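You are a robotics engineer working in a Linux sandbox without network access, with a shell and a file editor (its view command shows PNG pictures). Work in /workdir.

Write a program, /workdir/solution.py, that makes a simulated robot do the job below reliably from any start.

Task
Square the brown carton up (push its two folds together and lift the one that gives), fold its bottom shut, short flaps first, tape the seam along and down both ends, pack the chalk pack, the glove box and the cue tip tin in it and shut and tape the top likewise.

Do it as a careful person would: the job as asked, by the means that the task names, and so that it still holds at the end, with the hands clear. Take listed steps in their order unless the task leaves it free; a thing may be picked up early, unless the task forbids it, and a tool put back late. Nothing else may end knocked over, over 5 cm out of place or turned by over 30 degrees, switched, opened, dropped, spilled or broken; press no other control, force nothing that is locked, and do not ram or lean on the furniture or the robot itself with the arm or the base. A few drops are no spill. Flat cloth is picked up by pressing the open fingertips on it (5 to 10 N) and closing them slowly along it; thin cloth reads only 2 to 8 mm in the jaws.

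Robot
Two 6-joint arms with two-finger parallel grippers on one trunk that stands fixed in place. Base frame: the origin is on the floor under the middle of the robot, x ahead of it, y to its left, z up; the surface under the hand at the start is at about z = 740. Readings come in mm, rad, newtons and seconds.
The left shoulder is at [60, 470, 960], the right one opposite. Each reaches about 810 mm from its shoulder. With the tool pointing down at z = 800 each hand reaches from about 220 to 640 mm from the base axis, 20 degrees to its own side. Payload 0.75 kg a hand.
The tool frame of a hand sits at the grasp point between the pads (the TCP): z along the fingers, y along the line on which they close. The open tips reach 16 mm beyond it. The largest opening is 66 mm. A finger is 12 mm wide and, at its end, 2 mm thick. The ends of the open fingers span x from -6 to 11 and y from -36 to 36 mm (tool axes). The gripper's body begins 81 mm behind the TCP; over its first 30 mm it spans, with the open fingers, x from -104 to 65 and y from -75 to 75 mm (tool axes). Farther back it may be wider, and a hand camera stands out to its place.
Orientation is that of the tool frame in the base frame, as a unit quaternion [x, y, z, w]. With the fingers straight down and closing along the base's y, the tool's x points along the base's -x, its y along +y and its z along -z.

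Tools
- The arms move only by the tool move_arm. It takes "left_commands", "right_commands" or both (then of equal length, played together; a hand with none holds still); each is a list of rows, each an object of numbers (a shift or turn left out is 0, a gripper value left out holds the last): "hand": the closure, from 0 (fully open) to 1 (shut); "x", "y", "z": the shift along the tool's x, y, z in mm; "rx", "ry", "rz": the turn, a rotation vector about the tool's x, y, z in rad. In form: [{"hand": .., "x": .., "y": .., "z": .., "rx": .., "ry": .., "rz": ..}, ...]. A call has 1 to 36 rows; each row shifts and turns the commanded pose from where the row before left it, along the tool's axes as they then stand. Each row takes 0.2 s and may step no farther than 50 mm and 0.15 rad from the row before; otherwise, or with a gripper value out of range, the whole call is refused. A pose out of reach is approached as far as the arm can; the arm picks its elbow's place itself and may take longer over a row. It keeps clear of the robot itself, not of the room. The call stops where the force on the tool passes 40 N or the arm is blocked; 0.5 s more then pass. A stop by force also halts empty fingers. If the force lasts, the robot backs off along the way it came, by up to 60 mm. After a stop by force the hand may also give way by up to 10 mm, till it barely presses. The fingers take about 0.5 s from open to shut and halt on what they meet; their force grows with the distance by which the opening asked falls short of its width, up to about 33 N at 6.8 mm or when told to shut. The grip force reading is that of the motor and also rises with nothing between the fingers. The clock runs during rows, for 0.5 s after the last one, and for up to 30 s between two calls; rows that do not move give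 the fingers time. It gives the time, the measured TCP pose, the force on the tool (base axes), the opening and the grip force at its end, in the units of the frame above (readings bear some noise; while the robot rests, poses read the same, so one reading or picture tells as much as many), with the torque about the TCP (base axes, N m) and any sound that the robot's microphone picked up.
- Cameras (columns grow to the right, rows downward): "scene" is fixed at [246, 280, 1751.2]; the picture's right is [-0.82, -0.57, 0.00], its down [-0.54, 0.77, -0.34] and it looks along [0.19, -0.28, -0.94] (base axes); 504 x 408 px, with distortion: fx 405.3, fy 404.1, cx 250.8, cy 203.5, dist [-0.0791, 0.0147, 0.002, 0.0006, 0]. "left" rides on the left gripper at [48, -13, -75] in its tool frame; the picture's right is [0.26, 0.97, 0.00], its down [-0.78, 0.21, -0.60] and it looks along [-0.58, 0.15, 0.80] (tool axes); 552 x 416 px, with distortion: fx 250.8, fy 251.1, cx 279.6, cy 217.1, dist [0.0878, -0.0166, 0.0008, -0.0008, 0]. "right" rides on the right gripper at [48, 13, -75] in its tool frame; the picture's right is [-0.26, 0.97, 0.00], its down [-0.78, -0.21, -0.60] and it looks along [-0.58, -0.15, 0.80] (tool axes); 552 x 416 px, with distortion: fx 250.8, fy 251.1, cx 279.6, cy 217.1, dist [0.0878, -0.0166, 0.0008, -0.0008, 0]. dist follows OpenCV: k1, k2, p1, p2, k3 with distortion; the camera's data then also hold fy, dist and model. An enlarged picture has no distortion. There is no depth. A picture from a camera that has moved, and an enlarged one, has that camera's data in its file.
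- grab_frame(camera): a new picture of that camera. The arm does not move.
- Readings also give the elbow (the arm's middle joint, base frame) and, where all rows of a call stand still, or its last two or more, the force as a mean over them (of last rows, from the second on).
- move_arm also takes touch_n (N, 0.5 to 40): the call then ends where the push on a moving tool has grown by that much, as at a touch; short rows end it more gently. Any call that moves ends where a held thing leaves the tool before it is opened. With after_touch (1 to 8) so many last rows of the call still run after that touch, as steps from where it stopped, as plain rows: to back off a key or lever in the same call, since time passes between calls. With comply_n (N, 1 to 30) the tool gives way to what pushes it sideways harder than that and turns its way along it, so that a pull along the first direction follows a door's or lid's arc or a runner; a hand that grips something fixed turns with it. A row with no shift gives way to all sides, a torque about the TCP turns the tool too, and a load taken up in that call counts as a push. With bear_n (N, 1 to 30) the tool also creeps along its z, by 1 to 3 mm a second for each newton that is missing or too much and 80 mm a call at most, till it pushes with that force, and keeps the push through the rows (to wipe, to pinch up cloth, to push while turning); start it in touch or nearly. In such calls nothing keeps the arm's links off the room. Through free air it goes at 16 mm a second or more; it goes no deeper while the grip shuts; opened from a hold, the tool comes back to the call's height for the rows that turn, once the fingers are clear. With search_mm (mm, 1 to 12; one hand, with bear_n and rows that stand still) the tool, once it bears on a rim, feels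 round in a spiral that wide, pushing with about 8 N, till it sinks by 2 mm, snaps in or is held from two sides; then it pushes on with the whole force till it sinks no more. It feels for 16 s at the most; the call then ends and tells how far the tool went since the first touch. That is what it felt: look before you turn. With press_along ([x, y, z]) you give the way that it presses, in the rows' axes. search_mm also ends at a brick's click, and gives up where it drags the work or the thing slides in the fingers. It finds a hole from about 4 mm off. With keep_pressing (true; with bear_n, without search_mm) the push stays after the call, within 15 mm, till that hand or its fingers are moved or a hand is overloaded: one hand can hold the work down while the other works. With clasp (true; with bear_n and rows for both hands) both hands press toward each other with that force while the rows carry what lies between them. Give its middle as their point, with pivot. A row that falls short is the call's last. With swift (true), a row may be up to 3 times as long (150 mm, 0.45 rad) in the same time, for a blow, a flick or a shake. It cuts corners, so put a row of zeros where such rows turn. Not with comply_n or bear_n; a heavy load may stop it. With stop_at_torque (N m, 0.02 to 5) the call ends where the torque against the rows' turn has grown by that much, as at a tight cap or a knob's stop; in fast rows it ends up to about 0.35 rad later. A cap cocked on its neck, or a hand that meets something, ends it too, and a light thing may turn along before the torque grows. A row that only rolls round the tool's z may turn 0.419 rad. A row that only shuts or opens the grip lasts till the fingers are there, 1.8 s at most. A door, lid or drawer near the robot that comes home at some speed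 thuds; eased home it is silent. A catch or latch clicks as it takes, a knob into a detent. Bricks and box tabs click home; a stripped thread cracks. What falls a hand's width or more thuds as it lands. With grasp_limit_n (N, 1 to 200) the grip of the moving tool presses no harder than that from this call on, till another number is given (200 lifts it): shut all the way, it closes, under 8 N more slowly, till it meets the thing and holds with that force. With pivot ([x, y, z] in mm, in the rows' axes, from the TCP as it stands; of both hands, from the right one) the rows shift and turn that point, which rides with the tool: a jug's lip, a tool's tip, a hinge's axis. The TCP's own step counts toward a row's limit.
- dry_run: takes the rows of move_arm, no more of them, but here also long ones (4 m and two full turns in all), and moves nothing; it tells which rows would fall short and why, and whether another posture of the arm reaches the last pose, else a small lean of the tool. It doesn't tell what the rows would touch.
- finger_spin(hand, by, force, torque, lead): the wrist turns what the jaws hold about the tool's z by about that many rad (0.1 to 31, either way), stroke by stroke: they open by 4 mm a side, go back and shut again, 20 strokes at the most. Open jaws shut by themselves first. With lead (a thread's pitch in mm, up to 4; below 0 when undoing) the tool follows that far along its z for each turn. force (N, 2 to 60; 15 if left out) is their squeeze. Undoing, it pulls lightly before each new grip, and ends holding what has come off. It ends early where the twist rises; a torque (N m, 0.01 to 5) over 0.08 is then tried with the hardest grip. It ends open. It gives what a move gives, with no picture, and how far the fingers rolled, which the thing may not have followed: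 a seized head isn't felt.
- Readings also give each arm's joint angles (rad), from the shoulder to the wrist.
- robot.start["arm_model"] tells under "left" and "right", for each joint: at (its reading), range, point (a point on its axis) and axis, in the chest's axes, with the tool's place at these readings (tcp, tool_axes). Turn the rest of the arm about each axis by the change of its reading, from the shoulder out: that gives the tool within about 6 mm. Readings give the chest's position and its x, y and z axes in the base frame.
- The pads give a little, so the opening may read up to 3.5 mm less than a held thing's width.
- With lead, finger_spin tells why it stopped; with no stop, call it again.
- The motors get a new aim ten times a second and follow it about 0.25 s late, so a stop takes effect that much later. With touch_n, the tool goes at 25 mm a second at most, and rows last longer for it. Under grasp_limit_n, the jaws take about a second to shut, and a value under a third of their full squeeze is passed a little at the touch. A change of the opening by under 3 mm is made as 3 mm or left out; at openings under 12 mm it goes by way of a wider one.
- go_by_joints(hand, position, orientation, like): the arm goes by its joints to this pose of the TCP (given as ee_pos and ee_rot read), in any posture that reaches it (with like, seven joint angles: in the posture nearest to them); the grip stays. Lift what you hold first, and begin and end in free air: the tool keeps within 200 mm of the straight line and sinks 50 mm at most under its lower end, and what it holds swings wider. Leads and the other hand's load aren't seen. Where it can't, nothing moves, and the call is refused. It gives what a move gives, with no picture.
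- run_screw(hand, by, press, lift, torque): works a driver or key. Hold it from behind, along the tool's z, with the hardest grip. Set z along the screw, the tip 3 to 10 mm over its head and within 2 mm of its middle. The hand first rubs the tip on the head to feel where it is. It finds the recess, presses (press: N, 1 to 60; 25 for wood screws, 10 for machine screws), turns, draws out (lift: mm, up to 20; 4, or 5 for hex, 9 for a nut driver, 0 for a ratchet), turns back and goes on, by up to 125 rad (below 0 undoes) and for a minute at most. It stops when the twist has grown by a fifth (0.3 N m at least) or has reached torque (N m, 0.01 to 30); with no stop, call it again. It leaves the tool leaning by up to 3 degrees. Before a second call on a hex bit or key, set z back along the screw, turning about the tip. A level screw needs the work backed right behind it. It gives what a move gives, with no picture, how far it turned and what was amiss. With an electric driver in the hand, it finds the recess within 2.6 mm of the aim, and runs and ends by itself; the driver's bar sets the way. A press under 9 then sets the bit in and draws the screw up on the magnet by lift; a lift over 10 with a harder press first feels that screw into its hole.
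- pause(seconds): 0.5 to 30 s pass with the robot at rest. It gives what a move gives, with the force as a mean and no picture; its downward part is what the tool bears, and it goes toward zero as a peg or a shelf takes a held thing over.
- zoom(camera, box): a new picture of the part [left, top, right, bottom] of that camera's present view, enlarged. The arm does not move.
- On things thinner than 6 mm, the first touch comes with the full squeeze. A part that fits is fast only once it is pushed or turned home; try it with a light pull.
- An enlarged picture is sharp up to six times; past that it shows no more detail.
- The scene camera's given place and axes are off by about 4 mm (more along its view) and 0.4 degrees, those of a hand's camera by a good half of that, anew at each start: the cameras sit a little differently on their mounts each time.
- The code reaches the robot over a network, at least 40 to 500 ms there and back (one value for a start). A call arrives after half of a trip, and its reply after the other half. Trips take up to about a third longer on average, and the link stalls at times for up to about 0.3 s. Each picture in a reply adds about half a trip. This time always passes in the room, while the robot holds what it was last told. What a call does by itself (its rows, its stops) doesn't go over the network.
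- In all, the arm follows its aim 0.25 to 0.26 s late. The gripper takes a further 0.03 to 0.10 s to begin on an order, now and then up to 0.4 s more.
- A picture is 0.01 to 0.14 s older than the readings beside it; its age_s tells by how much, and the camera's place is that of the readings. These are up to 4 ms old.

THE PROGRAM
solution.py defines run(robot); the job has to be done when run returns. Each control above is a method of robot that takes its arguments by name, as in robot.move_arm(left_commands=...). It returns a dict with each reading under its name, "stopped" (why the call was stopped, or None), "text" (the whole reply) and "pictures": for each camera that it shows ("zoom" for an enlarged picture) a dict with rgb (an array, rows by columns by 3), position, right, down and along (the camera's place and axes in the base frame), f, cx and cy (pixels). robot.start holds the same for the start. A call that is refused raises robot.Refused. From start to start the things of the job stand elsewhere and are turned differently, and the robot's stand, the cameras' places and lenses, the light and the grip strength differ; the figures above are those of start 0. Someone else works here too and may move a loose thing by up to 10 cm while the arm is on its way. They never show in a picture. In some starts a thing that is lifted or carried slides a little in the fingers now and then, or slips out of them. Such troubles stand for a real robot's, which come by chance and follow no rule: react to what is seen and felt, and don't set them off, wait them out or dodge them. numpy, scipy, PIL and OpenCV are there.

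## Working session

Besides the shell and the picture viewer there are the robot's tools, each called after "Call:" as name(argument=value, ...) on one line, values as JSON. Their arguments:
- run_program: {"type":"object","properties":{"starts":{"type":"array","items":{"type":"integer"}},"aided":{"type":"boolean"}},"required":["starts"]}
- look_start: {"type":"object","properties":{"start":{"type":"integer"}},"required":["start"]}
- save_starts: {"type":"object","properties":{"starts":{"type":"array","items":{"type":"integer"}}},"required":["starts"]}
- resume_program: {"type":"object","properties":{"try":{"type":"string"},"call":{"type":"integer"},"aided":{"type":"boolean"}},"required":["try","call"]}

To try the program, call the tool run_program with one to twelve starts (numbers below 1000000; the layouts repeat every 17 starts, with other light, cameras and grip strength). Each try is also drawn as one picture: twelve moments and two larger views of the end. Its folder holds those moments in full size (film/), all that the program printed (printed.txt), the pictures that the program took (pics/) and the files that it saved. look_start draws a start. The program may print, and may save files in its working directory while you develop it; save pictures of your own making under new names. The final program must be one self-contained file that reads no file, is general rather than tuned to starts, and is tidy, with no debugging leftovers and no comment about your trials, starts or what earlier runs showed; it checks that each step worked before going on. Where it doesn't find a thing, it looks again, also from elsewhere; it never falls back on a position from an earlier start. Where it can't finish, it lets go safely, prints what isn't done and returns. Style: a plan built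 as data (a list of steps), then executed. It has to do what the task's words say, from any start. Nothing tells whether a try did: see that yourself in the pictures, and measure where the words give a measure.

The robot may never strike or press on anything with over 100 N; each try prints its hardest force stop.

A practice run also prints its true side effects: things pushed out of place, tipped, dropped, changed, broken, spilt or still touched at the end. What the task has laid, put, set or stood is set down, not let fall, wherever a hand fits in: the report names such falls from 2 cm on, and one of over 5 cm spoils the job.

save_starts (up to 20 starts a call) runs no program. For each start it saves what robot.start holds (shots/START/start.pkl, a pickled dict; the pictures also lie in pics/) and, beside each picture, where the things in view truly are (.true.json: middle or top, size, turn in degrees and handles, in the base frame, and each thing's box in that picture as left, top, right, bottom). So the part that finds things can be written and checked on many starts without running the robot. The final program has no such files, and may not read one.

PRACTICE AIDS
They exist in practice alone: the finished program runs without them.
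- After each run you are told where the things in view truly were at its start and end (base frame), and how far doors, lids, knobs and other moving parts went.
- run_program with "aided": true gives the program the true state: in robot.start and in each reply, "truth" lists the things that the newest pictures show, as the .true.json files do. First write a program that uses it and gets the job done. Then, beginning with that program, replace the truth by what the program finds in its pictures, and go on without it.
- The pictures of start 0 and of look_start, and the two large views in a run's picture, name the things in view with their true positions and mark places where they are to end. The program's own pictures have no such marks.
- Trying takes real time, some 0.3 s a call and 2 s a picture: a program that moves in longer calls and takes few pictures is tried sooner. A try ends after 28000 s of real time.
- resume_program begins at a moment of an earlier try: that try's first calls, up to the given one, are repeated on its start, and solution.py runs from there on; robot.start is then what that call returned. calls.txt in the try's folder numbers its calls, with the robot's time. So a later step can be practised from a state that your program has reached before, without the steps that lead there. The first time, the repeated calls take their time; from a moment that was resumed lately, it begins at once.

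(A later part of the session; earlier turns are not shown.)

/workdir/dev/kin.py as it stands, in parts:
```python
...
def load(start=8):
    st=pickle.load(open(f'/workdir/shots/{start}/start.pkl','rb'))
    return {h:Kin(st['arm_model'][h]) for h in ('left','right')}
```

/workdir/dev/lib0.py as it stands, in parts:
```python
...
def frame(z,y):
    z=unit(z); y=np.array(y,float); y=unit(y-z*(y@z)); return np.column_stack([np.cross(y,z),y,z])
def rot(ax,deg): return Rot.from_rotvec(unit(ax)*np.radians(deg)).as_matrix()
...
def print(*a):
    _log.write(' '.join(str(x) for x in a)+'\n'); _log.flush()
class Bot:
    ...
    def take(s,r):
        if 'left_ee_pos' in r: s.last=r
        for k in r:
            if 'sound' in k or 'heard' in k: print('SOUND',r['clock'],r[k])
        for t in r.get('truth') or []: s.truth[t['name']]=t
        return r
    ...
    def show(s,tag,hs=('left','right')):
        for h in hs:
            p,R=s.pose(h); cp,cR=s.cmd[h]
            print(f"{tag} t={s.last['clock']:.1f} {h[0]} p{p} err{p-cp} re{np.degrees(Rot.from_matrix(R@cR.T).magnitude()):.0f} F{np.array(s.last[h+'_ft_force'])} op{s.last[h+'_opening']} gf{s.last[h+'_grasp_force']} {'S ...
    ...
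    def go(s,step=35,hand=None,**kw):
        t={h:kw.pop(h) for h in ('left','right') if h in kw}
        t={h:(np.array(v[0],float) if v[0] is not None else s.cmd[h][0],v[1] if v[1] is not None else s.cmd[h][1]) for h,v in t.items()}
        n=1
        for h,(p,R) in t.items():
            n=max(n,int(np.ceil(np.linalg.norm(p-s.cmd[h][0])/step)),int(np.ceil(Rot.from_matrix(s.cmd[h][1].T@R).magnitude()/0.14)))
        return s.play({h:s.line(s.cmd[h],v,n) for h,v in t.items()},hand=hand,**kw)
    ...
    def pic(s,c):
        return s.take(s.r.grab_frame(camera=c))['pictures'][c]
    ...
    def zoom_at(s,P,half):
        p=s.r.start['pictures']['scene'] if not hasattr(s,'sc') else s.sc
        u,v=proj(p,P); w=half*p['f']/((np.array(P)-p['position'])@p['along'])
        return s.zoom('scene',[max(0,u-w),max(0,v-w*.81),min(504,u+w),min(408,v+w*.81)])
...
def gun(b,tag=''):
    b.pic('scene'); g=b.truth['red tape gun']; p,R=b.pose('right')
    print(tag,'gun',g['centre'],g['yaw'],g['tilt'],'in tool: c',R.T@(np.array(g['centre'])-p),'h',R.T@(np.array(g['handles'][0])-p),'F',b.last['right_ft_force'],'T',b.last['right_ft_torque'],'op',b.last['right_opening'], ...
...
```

```bash
cd /workdir; cat dev/e4.py; echo ------; cat dev/e6.py; echo -----; cat dev/e7.py; cat tools/*.sh; cat tools/res.py tools/mos.py; cat dev/vis.py
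```

```text
def run(robot):
    b=Bot(robot); carton(b)
    cfg=((0,0,2,2),(0,15,2,3),(15,25,2,7),(0,35,2,10),(0,35,2,5),(0,35,2,7.5))
    for i,(tl,tr,zl,zr) in enumerate(cfg):
        b.pic('scene')
        o,ex,ey=cframe(b)
        P=lambda x,y,z:o+ex*x+ey*y+Z*z
        RL=rot(ex,-tl)@frame(-Z,ex); RR=rot(ex,tr)@frame(-Z,-ex)
        tip=lambda R:R@np.array([-4,0,16.])
        T=lambda y,z,R,h,F=0:loaded(b,h,P(0,y,z)-tip(R),R,ey*F)
        tp=lambda h:b.pose(h)[0]+tip(b.pose(h)[1])-o
        b.go(left=T(128,60,RL,'left'),right=T(-280,60,RR,'right'),hand={'left':0.5,'right':0.5})
        b.go(left=T(128,zl-3,RL,'left'),right=T(-280,zr-3,RR,'right'),step=10)
        print('---',tl,tr,zl,zr)
        for F,dz in ((4,0),(10,0),(12,24),(16,24),(19,24),(22,24),(25,24)):
            b.go(left=T(107,zl-2,RL,'left',-F),right=T(-258,zr-2+dz,RR,'right',F),step=6); b.pic('scene')
            th=b.truth['brown carton left wall']['now']
            print(F,'angle',th,b.truth['brown carton back wall']['centre'][2],*[(tp(h)[1:],b.last[h+'_ft_force'][1]) for h in SIDE])
            if th>3.5: break
        if i==len(cfg)-1 or th>8: break
        b.go(left=T(125,zl,RL,'left'),right=T(-275,zr,RR,'right'),step=15)
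        b.go(left=T(128,60,RL,'left'),right=T(-280,60,RR,'right'))
    for a in (6,10,14,18,24,30,40,50,60,70,80,90):
        F=max(2.,F*0.72); t=np.radians(a); RR=rot(ex,max(0,tr-a/2))@frame(-Z,-ex)
        b.go(left=T(107,zl-2,RL,'left',-F),right=T(-108-150*np.cos(t),zr+8+150*np.sin(t),RR,'right',F),step=6); b.pic('scene')
        print(a,round(F),'angle',b.truth['brown carton left wall']['now'],b.truth['brown carton back wall']['centre'],*[(tp(h)[1:],b.last[h+'_ft_force'][1]) for h in SIDE])
------
def run(robot):
    b=Bot(robot)
    a=np.radians(5); u=np.array([np.cos(a),np.sin(a),0]); v=np.cross(Z,u); G=np.array([484,-463,769.])
    R=frame(-Z,v); g=G-42*u-17*v
    b.go(right=(g+Z*120,R),left=([455,15,850],frame(-Z,[-1,0,0])),hand={'right':0.2,'left':1})
    b.go(right=(g+Z*30,R)); b.go(right=(g-Z*4,R),left=([455,15,762],None),step=10); b.show('at'); gun(b)
    b.grip('right',1,5); gun(b,'gripped'); b.pic('right')
    b.go(right=(g+Z*60,R),step=8); gun(b,'lift'); b.zoom_at(g+[50,0,60],200); b.pic('right')
    b.go(right=(g+Z*200+[0,100,0],R),step=15); gun(b,'lift')
    Y=np.array([0,1.,0]); d=np.array([-1.,0,0])
    def pose(roller,lean):
        l=np.radians(lean); uu=-(Z*np.cos(l)+d*np.sin(l)); vv=np.cross(-Y,uu)
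        return np.array(roller)-184*uu+34*vv,frame(Y,vv)
    goq(b,right=ik('right',*pose([540,-130,830],15),np.array([0.3,0.5,1.5,1.6,1.2,1.2]))); gun(b,'vertical'); b.show('v',['right']); b.pic('right')
    b.zoom_at([540,-130,900],200)
    b.go(right=pose([540,-130,785],15),step=10)
    b.go(right=pose([540,-130,745],15),step=3,touch_n=4); gun(b,'touch'); b.show('t',['right'])
    b.zoom_at([520,-130,780],80)
-----
def run(robot):
    b=Bot(robot)
    b.sc=b.pic('scene')
    b.cmd['right']=(b.cmd['right'][0]+[0,0,11],b.cmd['right'][1])
    Y=np.array([0,1.,0]); d=np.array([-1.,0,0])
    def pose(roller,lean):
        l=np.radians(lean); uu=-(Z*np.cos(l)+d*np.sin(l)); vv=np.cross(-Y,uu)
        R=frame(Y,vv)@rot([0,1,0],-12)
        return np.array(roller)-184*uu+34*vv,R
    b.go(left=([455,15,748],None),step=5)
    for y,lean,z in ((-150,15,748),(-210,-25,752),(-270,45,750)):
        b.go(right=pose([500,y,830],lean),step=20)
        b.go(right=pose([500,y,z],lean),step=5); b.take(robot.pause(seconds=1)); gun(b,'press'); b.zoom_at([480,y,780],110)
        b.go(right=pose([430,y,z],lean),step=5); gun(b,'roll'); b.show('t',['right']); b.zoom_at([450,y,780],110)
        b.go(right=pose([420,y,830],lean),step=10); gun(b,'up'); b.zoom_at([450,y,780],110)
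#!/bin/bash
cd /workdir; d=$(ls -d runs/* | tail -${1:-1} | head -1); echo $d $(date +%T); cat $d/log.txt | cut -c1-190; tail -5 $d/printed.txt
#!/bin/bash
cd /workdir; cat "$@" > solution.py
import sys,json,glob
d=glob.glob(f'/workdir/runs/{int(sys.argv[1]):03d}_*')[0]; n=int(sys.argv[2])
t=[float(l.split()[1]) for l in open(d+'/calls.txt') if l.split()[0]==str(n)][0]
D=[json.loads(l) for l in open(d+'/data.jsonl')]; D=[x for x in D if x['t']<=t+0.11][-1]
open('/workdir/dev/resume.py','w').write('RESUME='+repr({k:v for k,v in D.items() if k in('left','right','state')})+'\n')
print(d,t,D['t'])
import sys,cv2,numpy as np
out=sys.argv[1]; n=int(sys.argv[2]); fs=sys.argv[3:]
ims=[cv2.imread(f) for f in fs]
h=max(i.shape[0] for i in ims); w=max(i.shape[1] for i in ims)
pad=[]
for f,i in zip(fs,ims):
    c=np.zeros((h,w,3),np.uint8); c[:i.shape[0],:i.shape[1]]=i
    cv2.putText(c,f.split('/')[-1][:-4],(3,14),0,0.5,(0,255,255),1); pad.append(c)
while len(pad)%n: pad.append(np.zeros((h,w,3),np.uint8))
cv2.imwrite(out,np.vstack([np.hstack(pad[i:i+n]) for i in range(0,len(pad),n)]))
import numpy as np, cv2, json, pickle
def loadpic(f):
    d=json.load(open(f[:-4]+'.json')); d={k:(np.array(v) if isinstance(v,list) else v) for k,v in d.items()}
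    d['rgb']=cv2.imread(f)[...,::-1].copy(); return d
def project(p,P):
    d=np.asarray(P,float)-p['position']; z=d@p['along']; x=d@p['right']/z; y=d@p['down']/z
    if p.get('dist') is not None:
        k1,k2,p1,p2,k3=p['dist']; r2=x*x+y*y; g=1+k1*r2+k2*r2*r2+k3*r2**3
        x,y=x*g+2*p1*x*y+p2*(r2+2*x*x),y*g+p1*(r2+2*y*y)+2*p2*x*y
    return np.stack([p['cx']+p['f']*x,p['cy']+p.get('fy',p['f'])*y],-1)
def ortho(p,o,ex,ey,ur,vr,s=1.):
    u=np.arange(ur[0],ur[1],1/s); v=np.arange(vr[1],vr[0],-1/s)
    P=np.array(o,float)+u[None,:,None]*ex+v[:,None,None]*ey
    m=project(p,P).astype(np.float32)
    return cv2.remap(p['rgb'],m[...,0],m[...,1],cv2.INTER_CUBIC)
def grid(im,ur,vr,s,step=20):
    im=im.copy()
    for u in range(int(np.ceil(ur[0]/step))*step,ur[1],step):
        x=int((u-ur[0])*s); im[:,x]=im[:,x]*0.6+np.array([0,100,100]); cv2.putText(im,str(u),(x+1,10),0,0.33,(255,255,0),1)
    for v in range(int(np.ceil(vr[0]/step))*step+step,vr[1],step):
        y=int((vr[1]-v)*s); im[y]=im[y]*0.6+np.array([0,100,100]); cv2.putText(im,str(v),(1,y-1),0,0.33,(255,255,0),1)
    return im
```

View /workdir/start0/pics/000_scene.png

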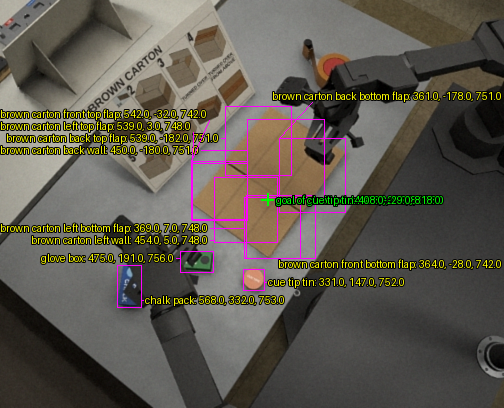

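```bash
cd /workdir; ls shots/15 shots/15/pics; python3 -c "
import json
for t in json.load(open('shots/15/pics/'+sorted(__import__('os').listdir('shots/15/pics'))[-1])) if False else []: print(t)
"; cat shots/15/pics/*scene*.true.json | python3 -c "
import json,sys
d=json.load(sys.stdin)
for t in (d if isinstance(d,list) else d.get('things',d)): print(t)
"; ls pics
```

```text
shots/15:
pics
start.pkl

shots/15/pics:
000_left.json
000_left.png
000_left.true.json
000_right.json
000_right.png
000_right.true.json
000_scene.json
000_scene.png
000_scene.true.json
{'name': 'brown carton', 'centre': [455.0, -55.0, 742.0], 'size': [220.0, 101.0, 4.0], 'yaw': -90.0, 'tilt': 0, 'foot_top_z': [740.0, 743.0]}
{'name': 'chalk pack', 'centre': [643.0, 159.0, 753.0], 'size': [96.0, 49.0, 26.0], 'yaw': -134.0, 'tilt': 0, 'foot_top_z': [740.0, 766.0], 'box': [147, 108, 189, 149]}
{'name': 'brown carton inside', 'top': [410.0, -55.0, 818.0], 'size': [208.0, 138.0], 'yaw': -90.0}
{'name': 'glove box', 'centre': [472.0, 116.0, 756.0], 'size': [80.0, 44.0, 32.0], 'yaw': -47.0, 'tilt': 0, 'foot_top_z': [740.0, 772.0], 'box': [165, 177, 203, 212]}
{'name': 'cue tip tin', 'centre': [387.0, 232.0, 752.0], 'size': [51.0, 51.0, 24.0], 'yaw': -81.0, 'tilt': 0, 'foot_top_z': [740.0, 764.0], 'box': [126, 219, 149, 235]}
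{'name': 'brown carton front bottom flap', 'centre': [366.0, -55.0, 742.0], 'handles': [[336.0, -19.0, 742.0]], 'moves': 'turns', 'axis': [0.0, 1.0, 0.0], 'pivot': [404.0, -55.0, 742.0], 'now': 0.0, 'shut_open': [90.0, 0.0], 'box': [211, 225, 296, 252]}
{'name': 'brown carton back bottom flap', 'centre': [366.0, -205.0, 751.0], 'handles': [[336.0, -240.0, 751.0]], 'moves': 'turns', 'axis': [0.0, -1.0, 0.0], 'pivot': [404.0, -205.0, 751.0], 'now': 0.0, 'shut_open': [90.0, 0.0], 'box': [271, 220, 359, 252]}
{'name': 'brown carton left bottom flap', 'centre': [370.0, -20.0, 748.0], 'handles': [[340.0, -44.0, 749.0]], 'moves': 'turns', 'axis': [0.0, -1.0, 0.03], 'pivot': [408.0, -20.0, 748.0], 'now': 0.0, 'shut_open': [90.0, 0.0], 'box': [210, 220, 269, 251]}
{'name': 'brown carton back wall', 'centre': [455.0, -205.0, 751.0], 'moves': 'turns', 'axis': [-1.0, 0.0, 0.0], 'pivot': [455.0, -315.0, 749.0], 'now': 178.0, 'shut_open': [90.0, 0.0], 'box': [269, 178, 360, 220]}
{'name': 'brown carton left wall', 'centre': [455.0, -20.0, 748.0], 'moves': 'turns', 'axis': [-1.0, 0.0, 0.0], 'pivot': [455.0, -95.0, 749.0], 'now': 2.0, 'shut_open': [90.0, 0.0], 'box': [208, 182, 269, 220]}
{'name': 'brown carton front top flap', 'centre': [544.0, -55.0, 742.0], 'handles': [[574.0, -55.0, 742.0]], 'moves': 'turns', 'axis': [0.0, -1.0, 0.0], 'pivot': [506.0, -55.0, 742.0], 'now': 0.0, 'shut_open': [90.0, 0.0], 'box': [210, 151, 270, 181]}
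{'name': 'brown carton left top flap', 'centre': [540.0, -20.0, 748.0], 'handles': [[570.0, -20.0, 748.0]], 'moves': 'turns', 'axis': [0.0, 1.0, -0.03], 'pivot': [502.0, -20.0, 748.0], 'now': 0.0, 'shut_open': [90.0, 0.0], 'box': [210, 152, 268, 182]}
{'name': 'brown carton back top flap', 'centre': [544.0, -205.0, 751.0], 'handles': [[574.0, -205.0, 751.0]], 'moves': 'turns', 'axis': [0.0, 1.0, 0.0], 'pivot': [506.0, -205.0, 751.0], 'now': 0.0, 'shut_open': [90.0, 0.0], 'box': [269, 150, 356, 180]}
{'name': 'red tape gun', 'centre': [484.0, -463.0, 769.0], 'size': [307.0, 125.0, 58.0], 'yaw': 5.0, 'tilt': 0, 'foot_top_z': [740.0, 798.0], 'handles': [[392.0, -488.0, 769.0]], 'box': [387, 121, 441, 248]}
{'name': 'leaflet', 'centre': [829.0, -130.0, 873.0], 'size': [420.0, 193.0, 265.0], 'yaw': -90.0, 'tilt': 0, 'foot_top_z': [740.0, 1005.0], 'box': [186, -7, 387, 97]}
```

```bash
cd /workdir; ls /tmp/*.png 2>/dev/null | head -50; for d in runs/*; do echo $d $(ls $d/pics | grep -c png) $(ls $d/pics | grep zoom | grep png | tr '\n' ' '); done
```

```text
/tmp/a.png
/tmp/m0.png
/tmp/m1.png
runs/002_start16 12 001_zoom.png 002_zoom.png 003_zoom.png 004_zoom.png 005_zoom.png 006_zoom.png 007_zoom.png 008_zoom.png 009_zoom.png
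runs/003_start15 14 007_zoom.png 008_zoom.png 011_zoom.png 015_zoom.png 018_zoom.png 022_zoom.png
runs/004_start8 19
runs/005_start8 16
runs/006_start8 21
runs/007_start8 11 001_zoom.png 002_zoom.png 005_zoom.png 006_zoom.png 010_zoom.png 011_zoom.png 014_zoom.png 015_zoom.png
runs/008_start8 34 014_zoom.png 028_zoom.png 043_zoom.png 058_zoom.png 073_zoom.png
runs/009_start8 40
runs/010_start15 8 001_zoom.png 002_zoom.png 003_zoom.png 004_zoom.png
runs/011_start8 15 011_zoom.png 018_zoom.png 022_zoom.png
runs/012_start8 19 025_zoom.png 034_zoom.png 037_zoom.png 040_zoom.png 043_zoom.png 046_zoom.png 050_zoom.png 053_zoom.png 056_zoom.png
runs/013_start8 20 026_zoom.png 033_zoom.png 036_zoom.png 043_zoom.png 046_zoom.png 050_zoom.png 053_zoom.png 056_zoom.png 060_zoom.png
runs/014_start8 20 026_zoom.png 034_zoom.png 037_zoom.png 040_zoom.png 046_zoom.png 049_zoom.png 052_zoom.png 058_zoom.png 061_zoom.png 064_zoom.png
```

```bash
cd /workdir; python3 tools/mos.py /tmp/m0.png 2 runs/010_start15/pics/00[1-4]_zoom.png; python3 tools/mos.py /tmp/m1.png 3 runs/002_start16/pics/00[1-9]_zoom.png
```

```text
(no output)
```

View /tmp/m0.png

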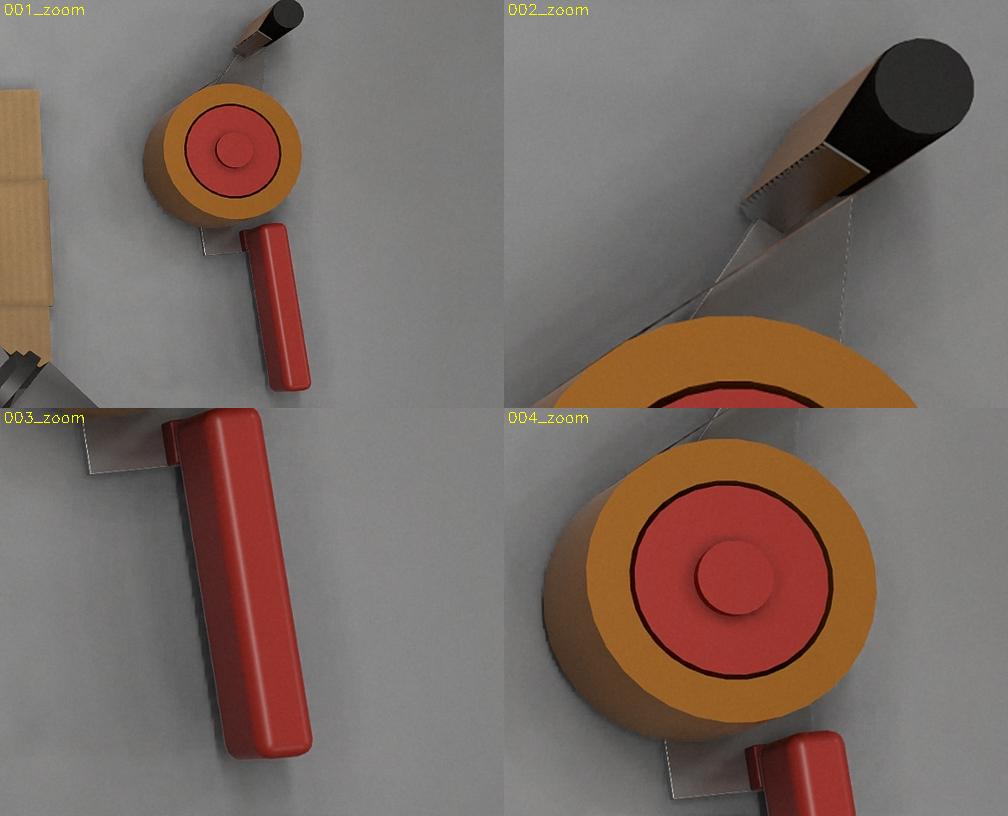

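View /tmp/m1.png

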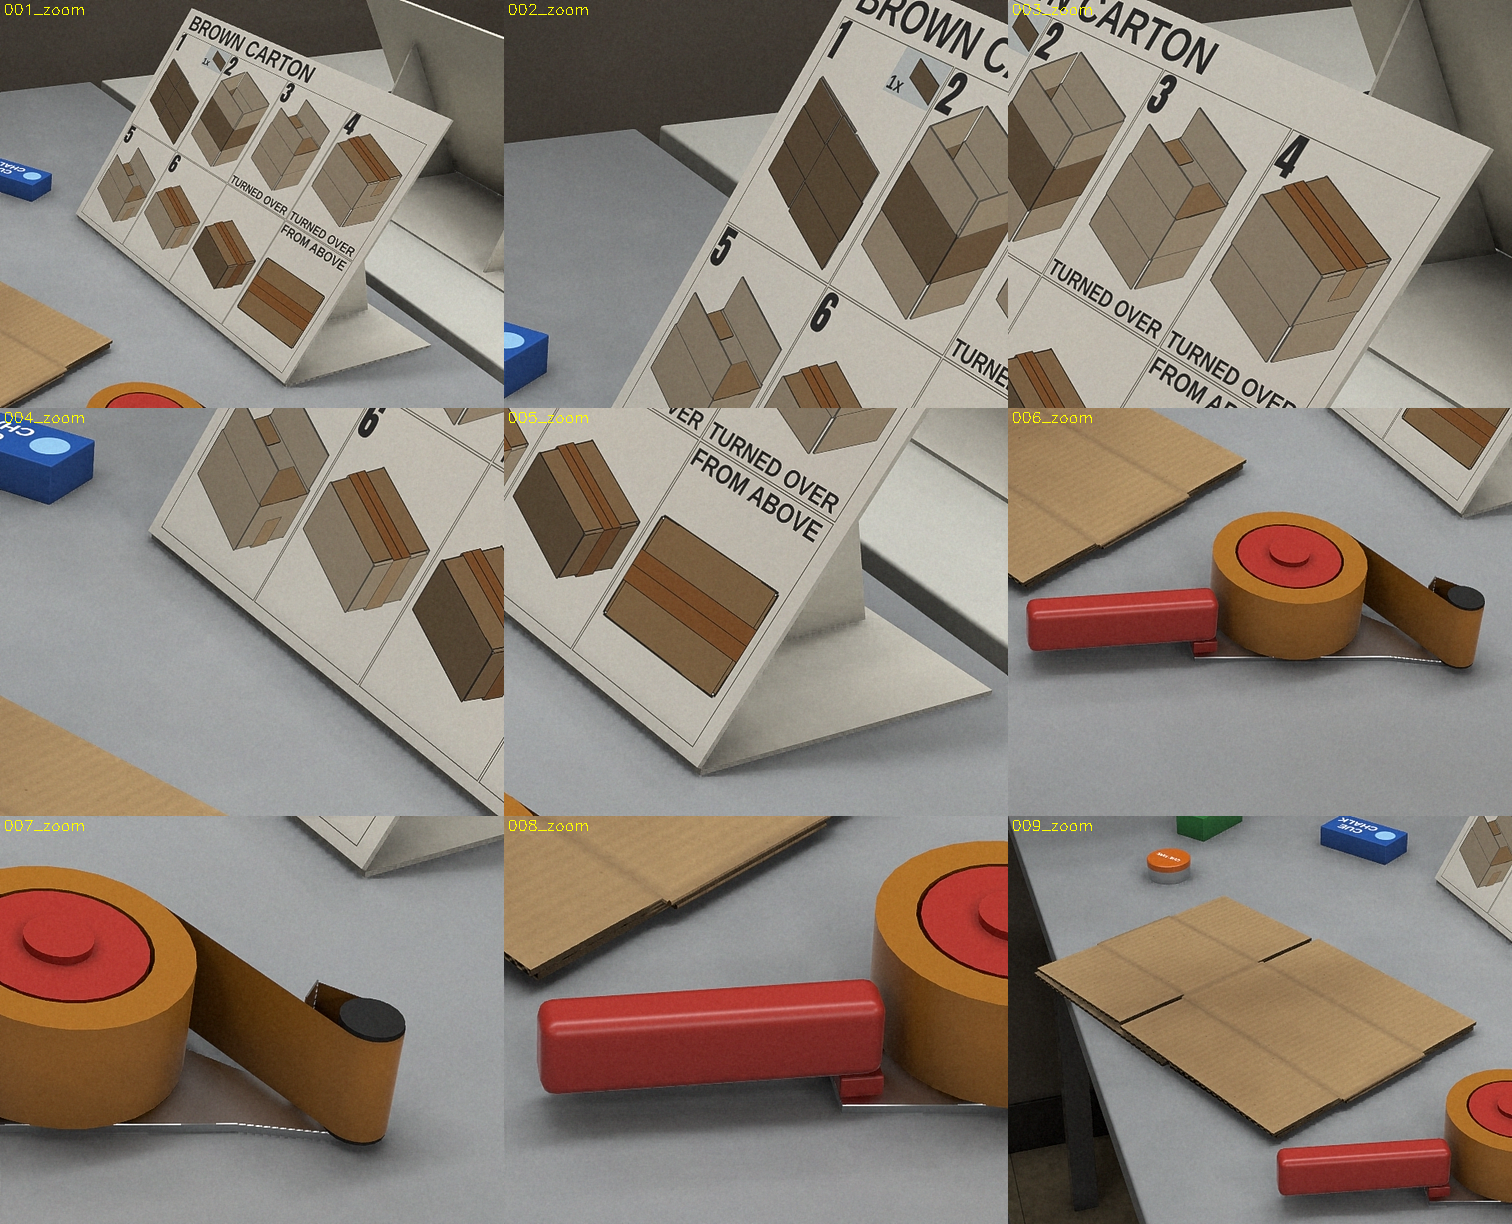

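```bash
cd /workdir; python3 tools/mos.py /tmp/m1.png 3 runs/014_start8/pics/0{34,37,40,46,49,52,58,61,64}_zoom.png; cat runs/014_start8/log.txt | cut -c1-200; cat runs/014_start8/printed.txt | tail -30 | cut -c1-400
```

```text
press gun [517.0, -154.0, 914.0] 4.0 91 in tool: c [-43.   18.5   3.9] h [ 48.3   2.1 -15.8] F [-0.9, -0.9, 4.9] T [-0.35, 0.16, -0.04] op 21.8 33.0
roll gun [452.0, -155.0, 914.0] 3.0 91 in tool: c [-43.3  18.2   4. ] h [ 48.5   1.3 -15.3] F [5.3, 1.2, 2.6] T [-0.05, -0.11, 0.05] op 21.8 32.9
t t=37.4 r p[ 423.1 -150.3  950.9] err[ 7.9 -0.3 16.4] re1 F[5.3 1.2 2.6] op21.8 gf32.9 
up gun [433.0, -158.0, 974.0] -3.0 90 in tool: c [-42.5  19.    4. ] h [ 49.4   2.3 -15.8] F [-0.5, -0.5, -8.6] T [0.11, 0.15, 0.05] op 21.8 32.7
press gun [608.0, -213.0, 869.0] 177.0 91 in tool: c [-41.5  17.5   4.2] h [ 50.1   0.6 -17.6] F [0.3, 0.3, -0.1] T [-0.16, 0.3, 0.1] op 21.8 32.7
roll gun [540.0, -215.0, 864.0] 179.0 90 in tool: c [-41.5  17.4   3.8] h [ 51.    2.  -15.7] F [10.0, 0.9, -1.7] T [0.07, 0.58, 0.07] op 22.0 33.1
t t=53.1 r p[ 543.7 -210.6  908.8] err[ 5.1 -0.6  4.4] re3 F[10.   0.9 -1.7] op22.0 gf33.1 
up gun [531.0, -217.0, 931.0] -179.0 89 in tool: c [-40.8  17.    3. ] h [ 50.7   2.5 -15.9] F [8.1, 1.1, -7.1] T [0.03, -0.13, -0.13] op 22.0 33.2
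press gun [439.0, -275.0, 900.0] -2.0 90 in tool: c [-44.3  15.8   1.7] h [ 48.6   0.3 -13.6] F [-4.1, 0.3, 4.8] T [-0.1, -0.25, 0.02] op 21.8 33.3
roll gun [375.0, -276.0, 900.0] -2.0 90 in tool: c [-43.6  15.9   2.4] h [ 48.6  -1.3 -13.8] F [3.6, -0.5, -1.2] T [-0.07, -0.35, -0.01] op 21.8 33.0
t t=68.0 r p[ 333.  -269.3  918.8] err[ 9.1  0.7 14.7] re1 F[ 3.6 -0.5 -1.2] op21.8 gf33.0 
up gun [356.0, -276.0, 971.0] -2.0 90 in tool: c [-42.7  16.9   1.7] h [ 48.9   0.4 -13.9] F [1.3, -0.9, -7.7] T [0.14, 0.18, 0.05] op 21.8 32.7
```

View /tmp/m1.png

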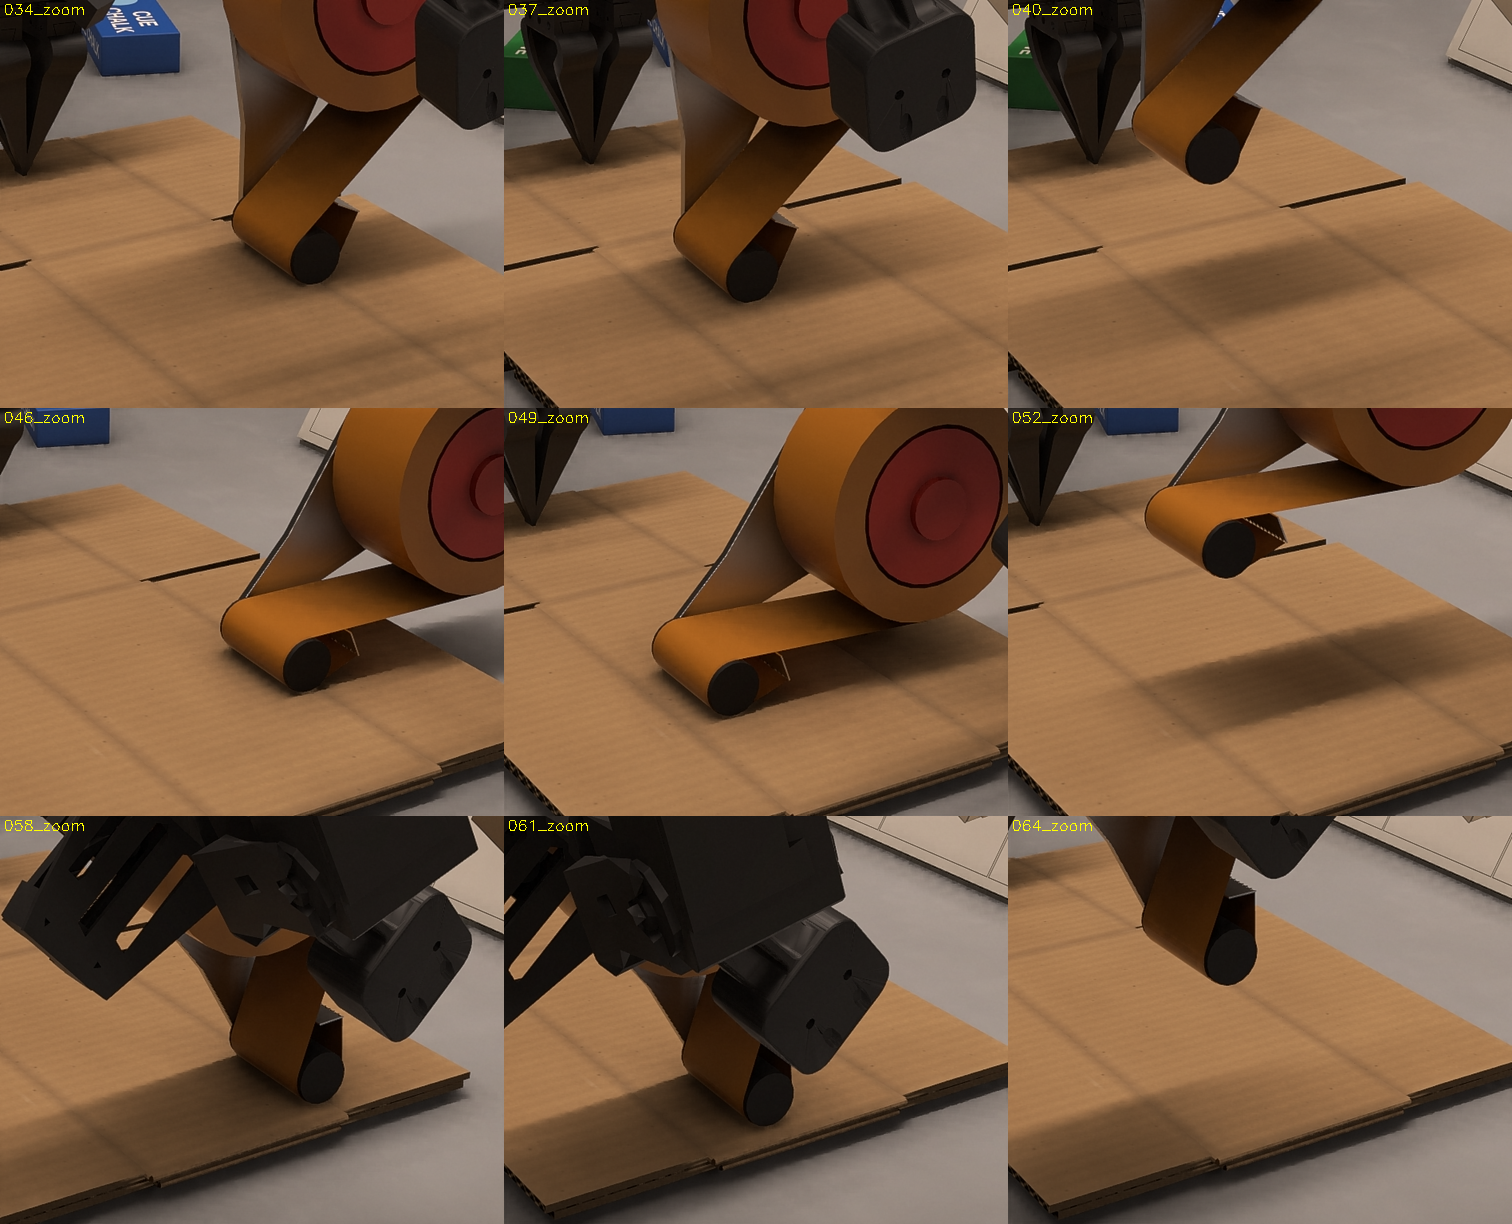

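```bash
cd /workdir; cat dev/resume.py | cut -c1-300; cat > dev/e8.py <<'E'
def run(robot):
    b=Bot(robot)
    b.sc=b.pic('scene')
    b.cmd['right']=(b.cmd['right'][0]+[0,0,11],b.cmd['right'][1])
    Y=np.array([0,1.,0]); d=np.array([-1.,0,0])
    def pose(roller,lean):
        l=np.radians(lean); uu=-(Z*np.cos(l)+d*np.sin(l)); vv=np.cross(-Y,uu)
        R=frame(Y,vv)@rot([0,1,0],-12)
        return np.array(roller)-184*uu+34*vv,R
    b.go(left=([455,15,850],None)); b.go(left=([455,300,900],None))
    for y,lean,z,x0,x1 in ((-12,15,742,470,400),(-12,15,742,440,520)):
        b.go(right=pose([x0,y,830],lean),step=20)
        b.go(right=pose([x0,y,z],lean),step=5); r=b.take(robot.pause(seconds=1)); print(r['text']); gun(b,'press'); b.zoom_at([450,y,780],110)
        b.go(right=pose([x1,y,z],lean),step=5); gun(b,'roll'); b.show('t',['right']); b.zoom_at([450,y,780],110)
        b.go(right=pose([x1,y,830],lean),step=10); gun(b,'up'); b.zoom_at([450,y,780],110)
E
tools/mk.sh dev/lib0.py dev/resume.py dev/e8.py
```

```text
RESUME={'left': {'cp': [455.0, 15.0, 762.0], 'cq': [0.7071067811865478, -0.7071067811865474, 2.5977905284751517e-18, -7.9312469412553e-19], 'ee_pos': [451.1, 18.4, 765.2], 'ee_rot': [-0.693, 0.721, 0.006, -0.002], 'ft_force': [-6.7, 6.0, 0.7], 'ft_torque': [-0.05, 0.0, -0.02], 'joint angles': [0.855
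```

Call:
resume_program(try="011_start8", call=21, aided=true)

```text
start 8: the program ran to its end; ended at 59 s after 25 calls; force stops 0; side effects: tape gun is still touched; picture: runs/015_start8/film.png
truly, at the start (base frame, mm): chalk pack middle [616.0, 193.0, 753.0], turned -109.0 degrees; brown carton inside top [410.0, -55.0, 818.0], turned -90.0 degrees; glove box middle [497.0, 154.0, 756.0], turned -129.0 degrees; cue tip tin middle [409.0, 254.0, 752.0], turned 49.0 degrees; brown carton back bottom flap middle [366.0, -205.0, 751.0], turned to 0.0 degrees (shut 90.0, open 0.0); brown carton front bottom flap middle [366.0, -55.0, 742.0], turned to 0.0 degrees (shut 90.0, open 0.0); brown carton right bottom flap middle [370.0, -240.0, 744.0], turned to -0.0 degrees (shut 90.0, open 0.0); brown carton left bottom flap middle [370.0, -20.0, 748.0], turned to 0.0 degrees (shut 90.0, open 0.0); brown carton back wall middle [455.0, -205.0, 751.0], turned to 178.0 degrees (shut 90.0, open 0.0); brown carton right wall middle [455.0, -240.0, 744.0], turned to 2.0 degrees (shut 90.0, open 0.0); brown carton left wall middle [455.0, -20.0, 748.0], turned to 2.0 degrees (shut 90.0, open 0.0); brown carton back top flap middle [544.0, -205.0, 751.0], turned to 0.0 degrees (shut 90.0, open 0.0); brown carton right top flap middle [540.0, -240.0, 744.0], turned to -0.0 degrees (shut 90.0, open 0.0); brown carton front top flap middle [544.0, -55.0, 742.0], turned to 0.0 degrees (shut 90.0, open 0.0); brown carton left top flap middle [540.0, -20.0, 748.0], turned to 0.0 degrees (shut 90.0, open 0.0)
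truly, at the end (base frame, mm): chalk pack middle [616.0, 193.0, 753.0], turned -109.0 degrees; brown carton inside top [410.0, -55.0, 818.0], turned -90.0 degrees; glove box middle [497.0, 154.0, 756.0], turned -129.0 degrees; cue tip tin middle [409.0, 254.0, 752.0], turned 49.0 degrees; red tape gun middle [528.0, -17.0, 958.0], turned -9.0 degrees; brown carton left top flap middle [540.0, -20.0, 748.0], turned to 0.3 degrees (shut 90.0, open 0.0); brown carton left wall middle [455.0, -20.0, 748.0], turned to 2.0 degrees (shut 90.0, open 0.0); brown carton front top flap middle [544.0, -55.0, 742.0], turned to 0.0 degrees (shut 90.0, open 0.0); brown carton left bottom flap middle [370.0, -20.0, 748.0], turned to 0.0 degrees (shut 90.0, open 0.0); brown carton front bottom flap middle [366.0, -55.0, 742.0], turned to 0.1 degrees (shut 90.0, open 0.0); brown carton back top flap middle [544.0, -205.0, 751.0], turned to 0.5 degrees (shut 90.0, open 0.0); brown carton back wall middle [455.0, -205.0, 751.0], turned to 178.0 degrees (shut 90.0, open 0.0); brown carton back bottom flap middle [366.0, -205.0, 751.0], turned to 0.0 degrees (shut 90.0, open 0.0); brown carton right top flap middle [540.0, -240.0, 744.0], turned to -0.1 degrees (shut 90.0, open 0.0); brown carton right wall middle [455.0, -240.0, 744.0], turned to 2.0 degrees (shut 90.0, open 0.0); brown carton right bottom flap middle [370.0, -240.0, 744.0], turned to -0.0 degrees (shut 90.0, open 0.0)
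truly, parts that move: brown carton back bottom flap turns from 90 (shut) to 0 (open) degrees: 0 at the start, 0 to 0 on the way, 0 at the end; brown carton front bottom flap turns from 90 (shut) to 0 (open) degrees: 0 at the start, 0 to 0.1 on the way, 0.1 at the end; brown carton right bottom flap turns from 90 (shut) to 0 (open) degrees: -0 at the start, -0 to -0 on the way, -0 at the end; brown carton left bottom flap turns from 90 (shut) to 0 (open) degrees: 0 at the start, 0 to 0 on the way, 0 at the end; brown carton back wall turns from 90 (shut) to 0 (open) degrees: 178 at the start, 178 to 178 on the way, 178 at the end; brown carton right wall turns from 90 (shut) to 0 (open) degrees: 2 at the start, 2 to 2 on the way, 2 at the end; brown carton left wall turns from 90 (shut) to 0 (open) degrees: 2 at the start, 2 to 2 on the way, 2 at the end; brown carton back top flap turns from 90 (shut) to 0 (open) degrees: 0 at the start, 0 to 0.5 on the way, 0.5 at the end
```

```bash
cd /workdir; tools/lg.sh; python3 tools/mos.py /tmp/m1.png 3 $(ls runs/015_start8/pics/*zoom.png | tail -6)
```

```text
runs/015_start8 12:34:10
clock: 37.0
left_ee_pos: [463.5, 300.5, 900.2]
left_ee_rot: [-0.694, 0.72, 0.001, -0.009]
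left_ft_force: [5.5, -3.5, -0.9]
left_mean force: [5.23, -2.41, -1.19]
left_ft_torque: [0.03, 0.02, 0.04]
left_opening: 0.0
left_grasp_force: 25.7
left_joint angles: [0.391, 0.37, 0.0, 1.607, 0.017, 1.175, 1.916]
left_elbow: [211.1, 408.0, 1218.1]
right_ee_pos: [457.2, -11.4, 948.5]
right_ee_rot: [0.484, 0.598, 0.519, -0.372]
right_ft_force: [-2.2, -0.6, 5.8]
right_mean force: [-1.05, -1.1, 5.57]
right_ft_torque: [-0.28, 0.11, -0.07]
right_opening: 21.8
right_grasp_force: 32.9
right_joint angles: [0.599, 0.639, 0.0, 1.576, 1.84, 0.939, 0.63]
right_elbow: [246.9, -342.1, 1165.0]
chest position: [-0.2, -0.0, 959.9]
chest axes: [[1.0, 0.0, 0.0001], [0.0, 1.0, 0.0], [-0.0001, 0.0, 1.0]]
press gun [487.0, -16.0, 912.0] 5.0 92 in tool: c [-43.1  19.3   3.9] h [ 48.7   2.1 -15.3] F [-2.2, -0.6, 5.8] T [-0.28, 0.11, -0.07] op 21.8 32.9
roll gun [421.0, -15.0, 912.0] 4.0 91 in tool: c [-43.5  18.1   4.4] h [ 48.5   1.8 -14.4] F [4.9, 4.4, 3.9] T [0.03, -0.17, 0.11] op 21.8 32.7
t t=40.8 r p[391.9 -10.9 949.1] err[ 6.7  1.1 20.6] re2 F[4.9 4.4 3.9] op21.8 gf32.7 
up gun [413.0, -20.0, 968.0] -7.0 89 in tool: c [-42.4  19.4   4.2] h [ 49.    2.1 -15. ] F [0.1, -0.5, -9.5] T [0.08, 0.14, 0.03] op 21.8 33.1
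clock: 51.0
left_ee_pos: [463.1, 300.8, 901.3]
left_ee_rot: [-0.694, 0.72, 0.0, -0.009]
left_ft_force: [2.9, -1.2, -1.0]
left_mean force: [3.11, -1.18, -0.95]
left_ft_torque: [0.04, 0.01, 0.03]
left_opening: 0.0
left_grasp_force: 26.2
left_joint angles: [0.389, 0.365, 0.0, 1.609, 0.017, 1.175, 1.916]
left_elbow: [211.0, 408.0, 1218.8]
right_ee_pos: [425.1, -10.4, 948.5]
right_ee_rot: [0.484, 0.599, 0.518, -0.371]
right_ft_force: [-1.3, -1.3, 5.5]
right_mean force: [-1.53, -1.22, 5.57]
right_ft_torque: [-0.32, 0.13, -0.07]
right_opening: 21.8
right_grasp_force: 32.4
right_joint angles: [0.641, 0.571, 0.0, 1.703, 1.913, 0.923, 0.548]
right_elbow: [230.0, -342.9, 1179.9]
chest position: [-0.1, -0.0, 959.9]
chest axes: [[1.0, 0.0, 0.0001], [0.0, 1.0, 0.0], [-0.0001, 0.0, 1.0]]
press gun [454.0, -15.0, 912.0] 2.0 91 in tool: c [-42.8  18.4   4. ] h [ 48.6   2.3 -15.4] F [-1.3, -1.3, 5.5] T [-0.32, 0.13, -0.07] op 21.8 32.4
roll gun [527.0, -10.0, 911.0] 2.0 91 in tool: c [-42.8  18.6   3.7] h [ 49.6   2.4 -15.2] F [-6.4, -3.7, 5.5] T [-0.15, 0.17, -0.08] op 21.8 33.1
t t=55.3 r p[498.   -5.5 947.5] err[-7.2  6.5 19. ] re1 F[-6.4 -3.7  5.5] op21.8 gf33.1 
up gun [528.0, -17.0, 958.0] -9.0 88 in tool: c [-41.6  18.9   3.2] h [ 50.2   2.7 -15.6] F [0.6, 1.1, -8.5] T [0.1, 0.08, 0.02] op 21.8 33.1
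```

View /tmp/m1.png

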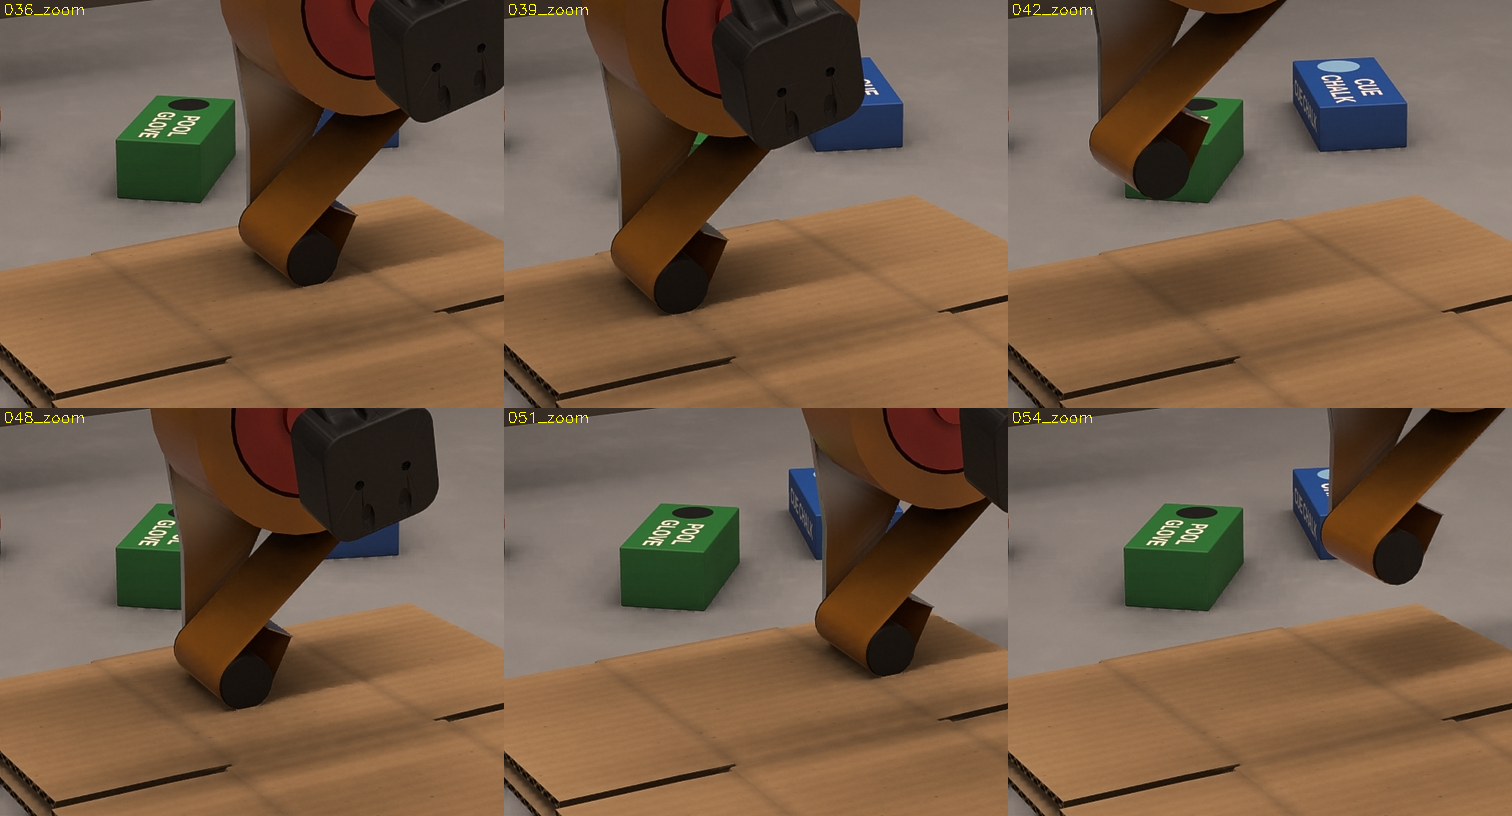

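```bash
cd /workdir; cat dev/ident2.py | head -60; cat runs/009_start8/log.txt | tail -32 | cut -c1-200
```

```text
import sys; sys.path.insert(0,'dev')
from kin import *
K=load(8)
D=[json.loads(l) for l in open('runs/007_start8/data.jsonl')][6:]
for h in K:
    k=K[h]; rows=[]
    for d in D:
        r=d[h]; q=np.array(r['joint angles'])[J]; p=np.array(r['ee_pos']); R=Rot.from_quat(r['ee_rot']).as_matrix()
        a,B,Jm,_=k.fk(q); Jm[:3]/=1000
        qm,_=k.ik(p,R,q); qc,e=k.ik(np.array(r['cp']),Rot.from_quat(r['cq']).as_matrix(),q)
        rows.append((Jm,qc-qm,np.r_[r['ft_force'],r['ft_torque']]))
    for name,f in [('inv',lambda Jm:np.linalg.inv(Jm.T)[:3]),('posonly',lambda Jm:np.linalg.pinv(Jm[:3].T))]+[(f'damp{l}',lambda Jm,l=l:(np.linalg.inv(Jm@Jm.T+l*np.eye(6))@Jm)[:3]) for l in (1e-3,1e-2)]:
        A=np.vstack([-f(Jm)*e for Jm,e,w in rows]); y=np.concatenate([w[:3] for _,_,w in rows])
        c=np.linalg.lstsq(A,y,rcond=None)[0]; print(h,name,c,(A@c-y).std(),y.std())
    T=np.array([Jm.T@w for Jm,e,w in rows]); E=np.array([e for _,e,_ in rows])
    print(np.corrcoef(T.T,E.T)[:6,6:])
19 angle 2.0 760.0 (array([109.1,  -0. ]), 20.5) (array([-260.9,   14.8]), -18.1)
22 angle 2.0 760.0 (array([109.,  -0.]), 28.3) (array([-261.2,   15.2]), -22.7)
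25 angle 2.0 760.0 (array([108.9,  -0.1]), 18.8) (array([-261.3,   15.4]), -25.2)
--- 0 15 2 3
4 angle 2.0 751.0 (array([104.1,   0.8]), 12.9) (array([-261.3,    3.9]), -9.1)
10 angle 2.0 751.0 (array([104. ,   0.7]), 12.7) (array([-261.2,    3.8]), -14.4)
12 angle 2.0 760.0 (array([104.2,   0.7]), 14.9) (array([-260.5,   15.7]), -12.9)
16 angle 2.0 760.0 (array([104.2,   0.6]), 19.6) (array([-260.3,   16.3]), -16.4)
19 angle 2.0 760.0 (array([104.4,   0.6]), 28.4) (array([-260.3,   16.5]), -19.0)
22 angle 2.0 760.0 (array([104.4,   0.5]), 23.9) (array([-260.2,   16.8]), -21.6)
25 angle 2.0 760.0 (array([104.3,   0.4]), 17.2) (array([-260.3,   17.1]), -25.4)
--- 15 25 2 7
4 angle 2.0 751.0 (array([109.9,   2.4]), 12.3) (array([-254.9,    6.1]), -4.6)
10 angle 2.0 751.0 (array([109.9,   2.3]), 18.6) (array([-255. ,    6.1]), -10.0)
12 angle 6.4 763.0 (array([108.3,   2.5]), 12.3) (array([-254.9,   21. ]), -11.5)
--- 0 35 2 10
4 angle 2.0 751.0 (array([105.7,   1.8]), 12.8) (array([-257.8,    8.6]), -6.7)
10 angle 2.0 751.0 (array([105.5,   1.3]), 13.7) (array([-257.9,    8.6]), -11.6)
12 angle 8.2 767.0 (array([105.6,   1.3]), 18.3) (array([-256.4,   25.6]), -11.6)
6 9 angle 8.3 [456.0, -196.0, 769.0] (array([105.3,   1.4]), 7.0) (array([-256.9,   28.2]), -9.7)
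10 6 angle 8.3 [455.0, -196.0, 774.0] (array([105.1,   1.4]), 5.6) (array([-256.5,   35.2]), -7.7)
14 4 angle 8.3 [456.0, -195.0, 781.0] (array([105.3,   1.4]), 1.9) (array([-256. ,   45.5]), -6.3)
18 3 angle 8.3 [456.0, -193.0, 788.0] (array([105.6,   1.4]), 6.2) (array([-254.9,   54.8]), -5.3)
24 2 angle 7.9 [458.0, -190.0, 799.0] (array([107.7,   1.5]), 7.3) (array([-251.3,   69.6]), -5.7)
30 2 angle 7.9 [459.0, -186.0, 808.0] (array([108.8,   1.4]), 0.0) (array([-247.9,   82.9]), -7.3)
40 2 angle 7.9 [462.0, -180.0, 823.0] (array([110.8,   1.1]), 2.1) (array([-241.6,  104.6]), -8.5)
50 2 angle 42.1 [461.0, -146.0, 860.0] (array([113.4,   0.9]), 2.9) (array([-212. ,  123.9]), -4.8)
60 2 angle 38.4 [465.0, -141.0, 872.0] (array([114.9,   0.9]), 4.8) (array([-205.2,  146.3]), -13.6)
70 2 angle 35.1 [473.0, -133.0, 878.0] (array([121.8,   0.5]), 7.2) (array([-196.8,  158.5]), -20.0)
80 2 angle 32.9 [482.0, -124.0, 881.0] (array([129.9,   0.6]), 11.0) (array([-188.3,  165.2]), -24.6)
STOP stopped in row 5 (right hand): the arm was blocked (hand on something outside); the comman
90 2 angle 30.6 [490.0, -120.0, 878.0] (array([138.2,   0.8]), 4.5) (array([-183.8,  163. ]), 2.9)
```

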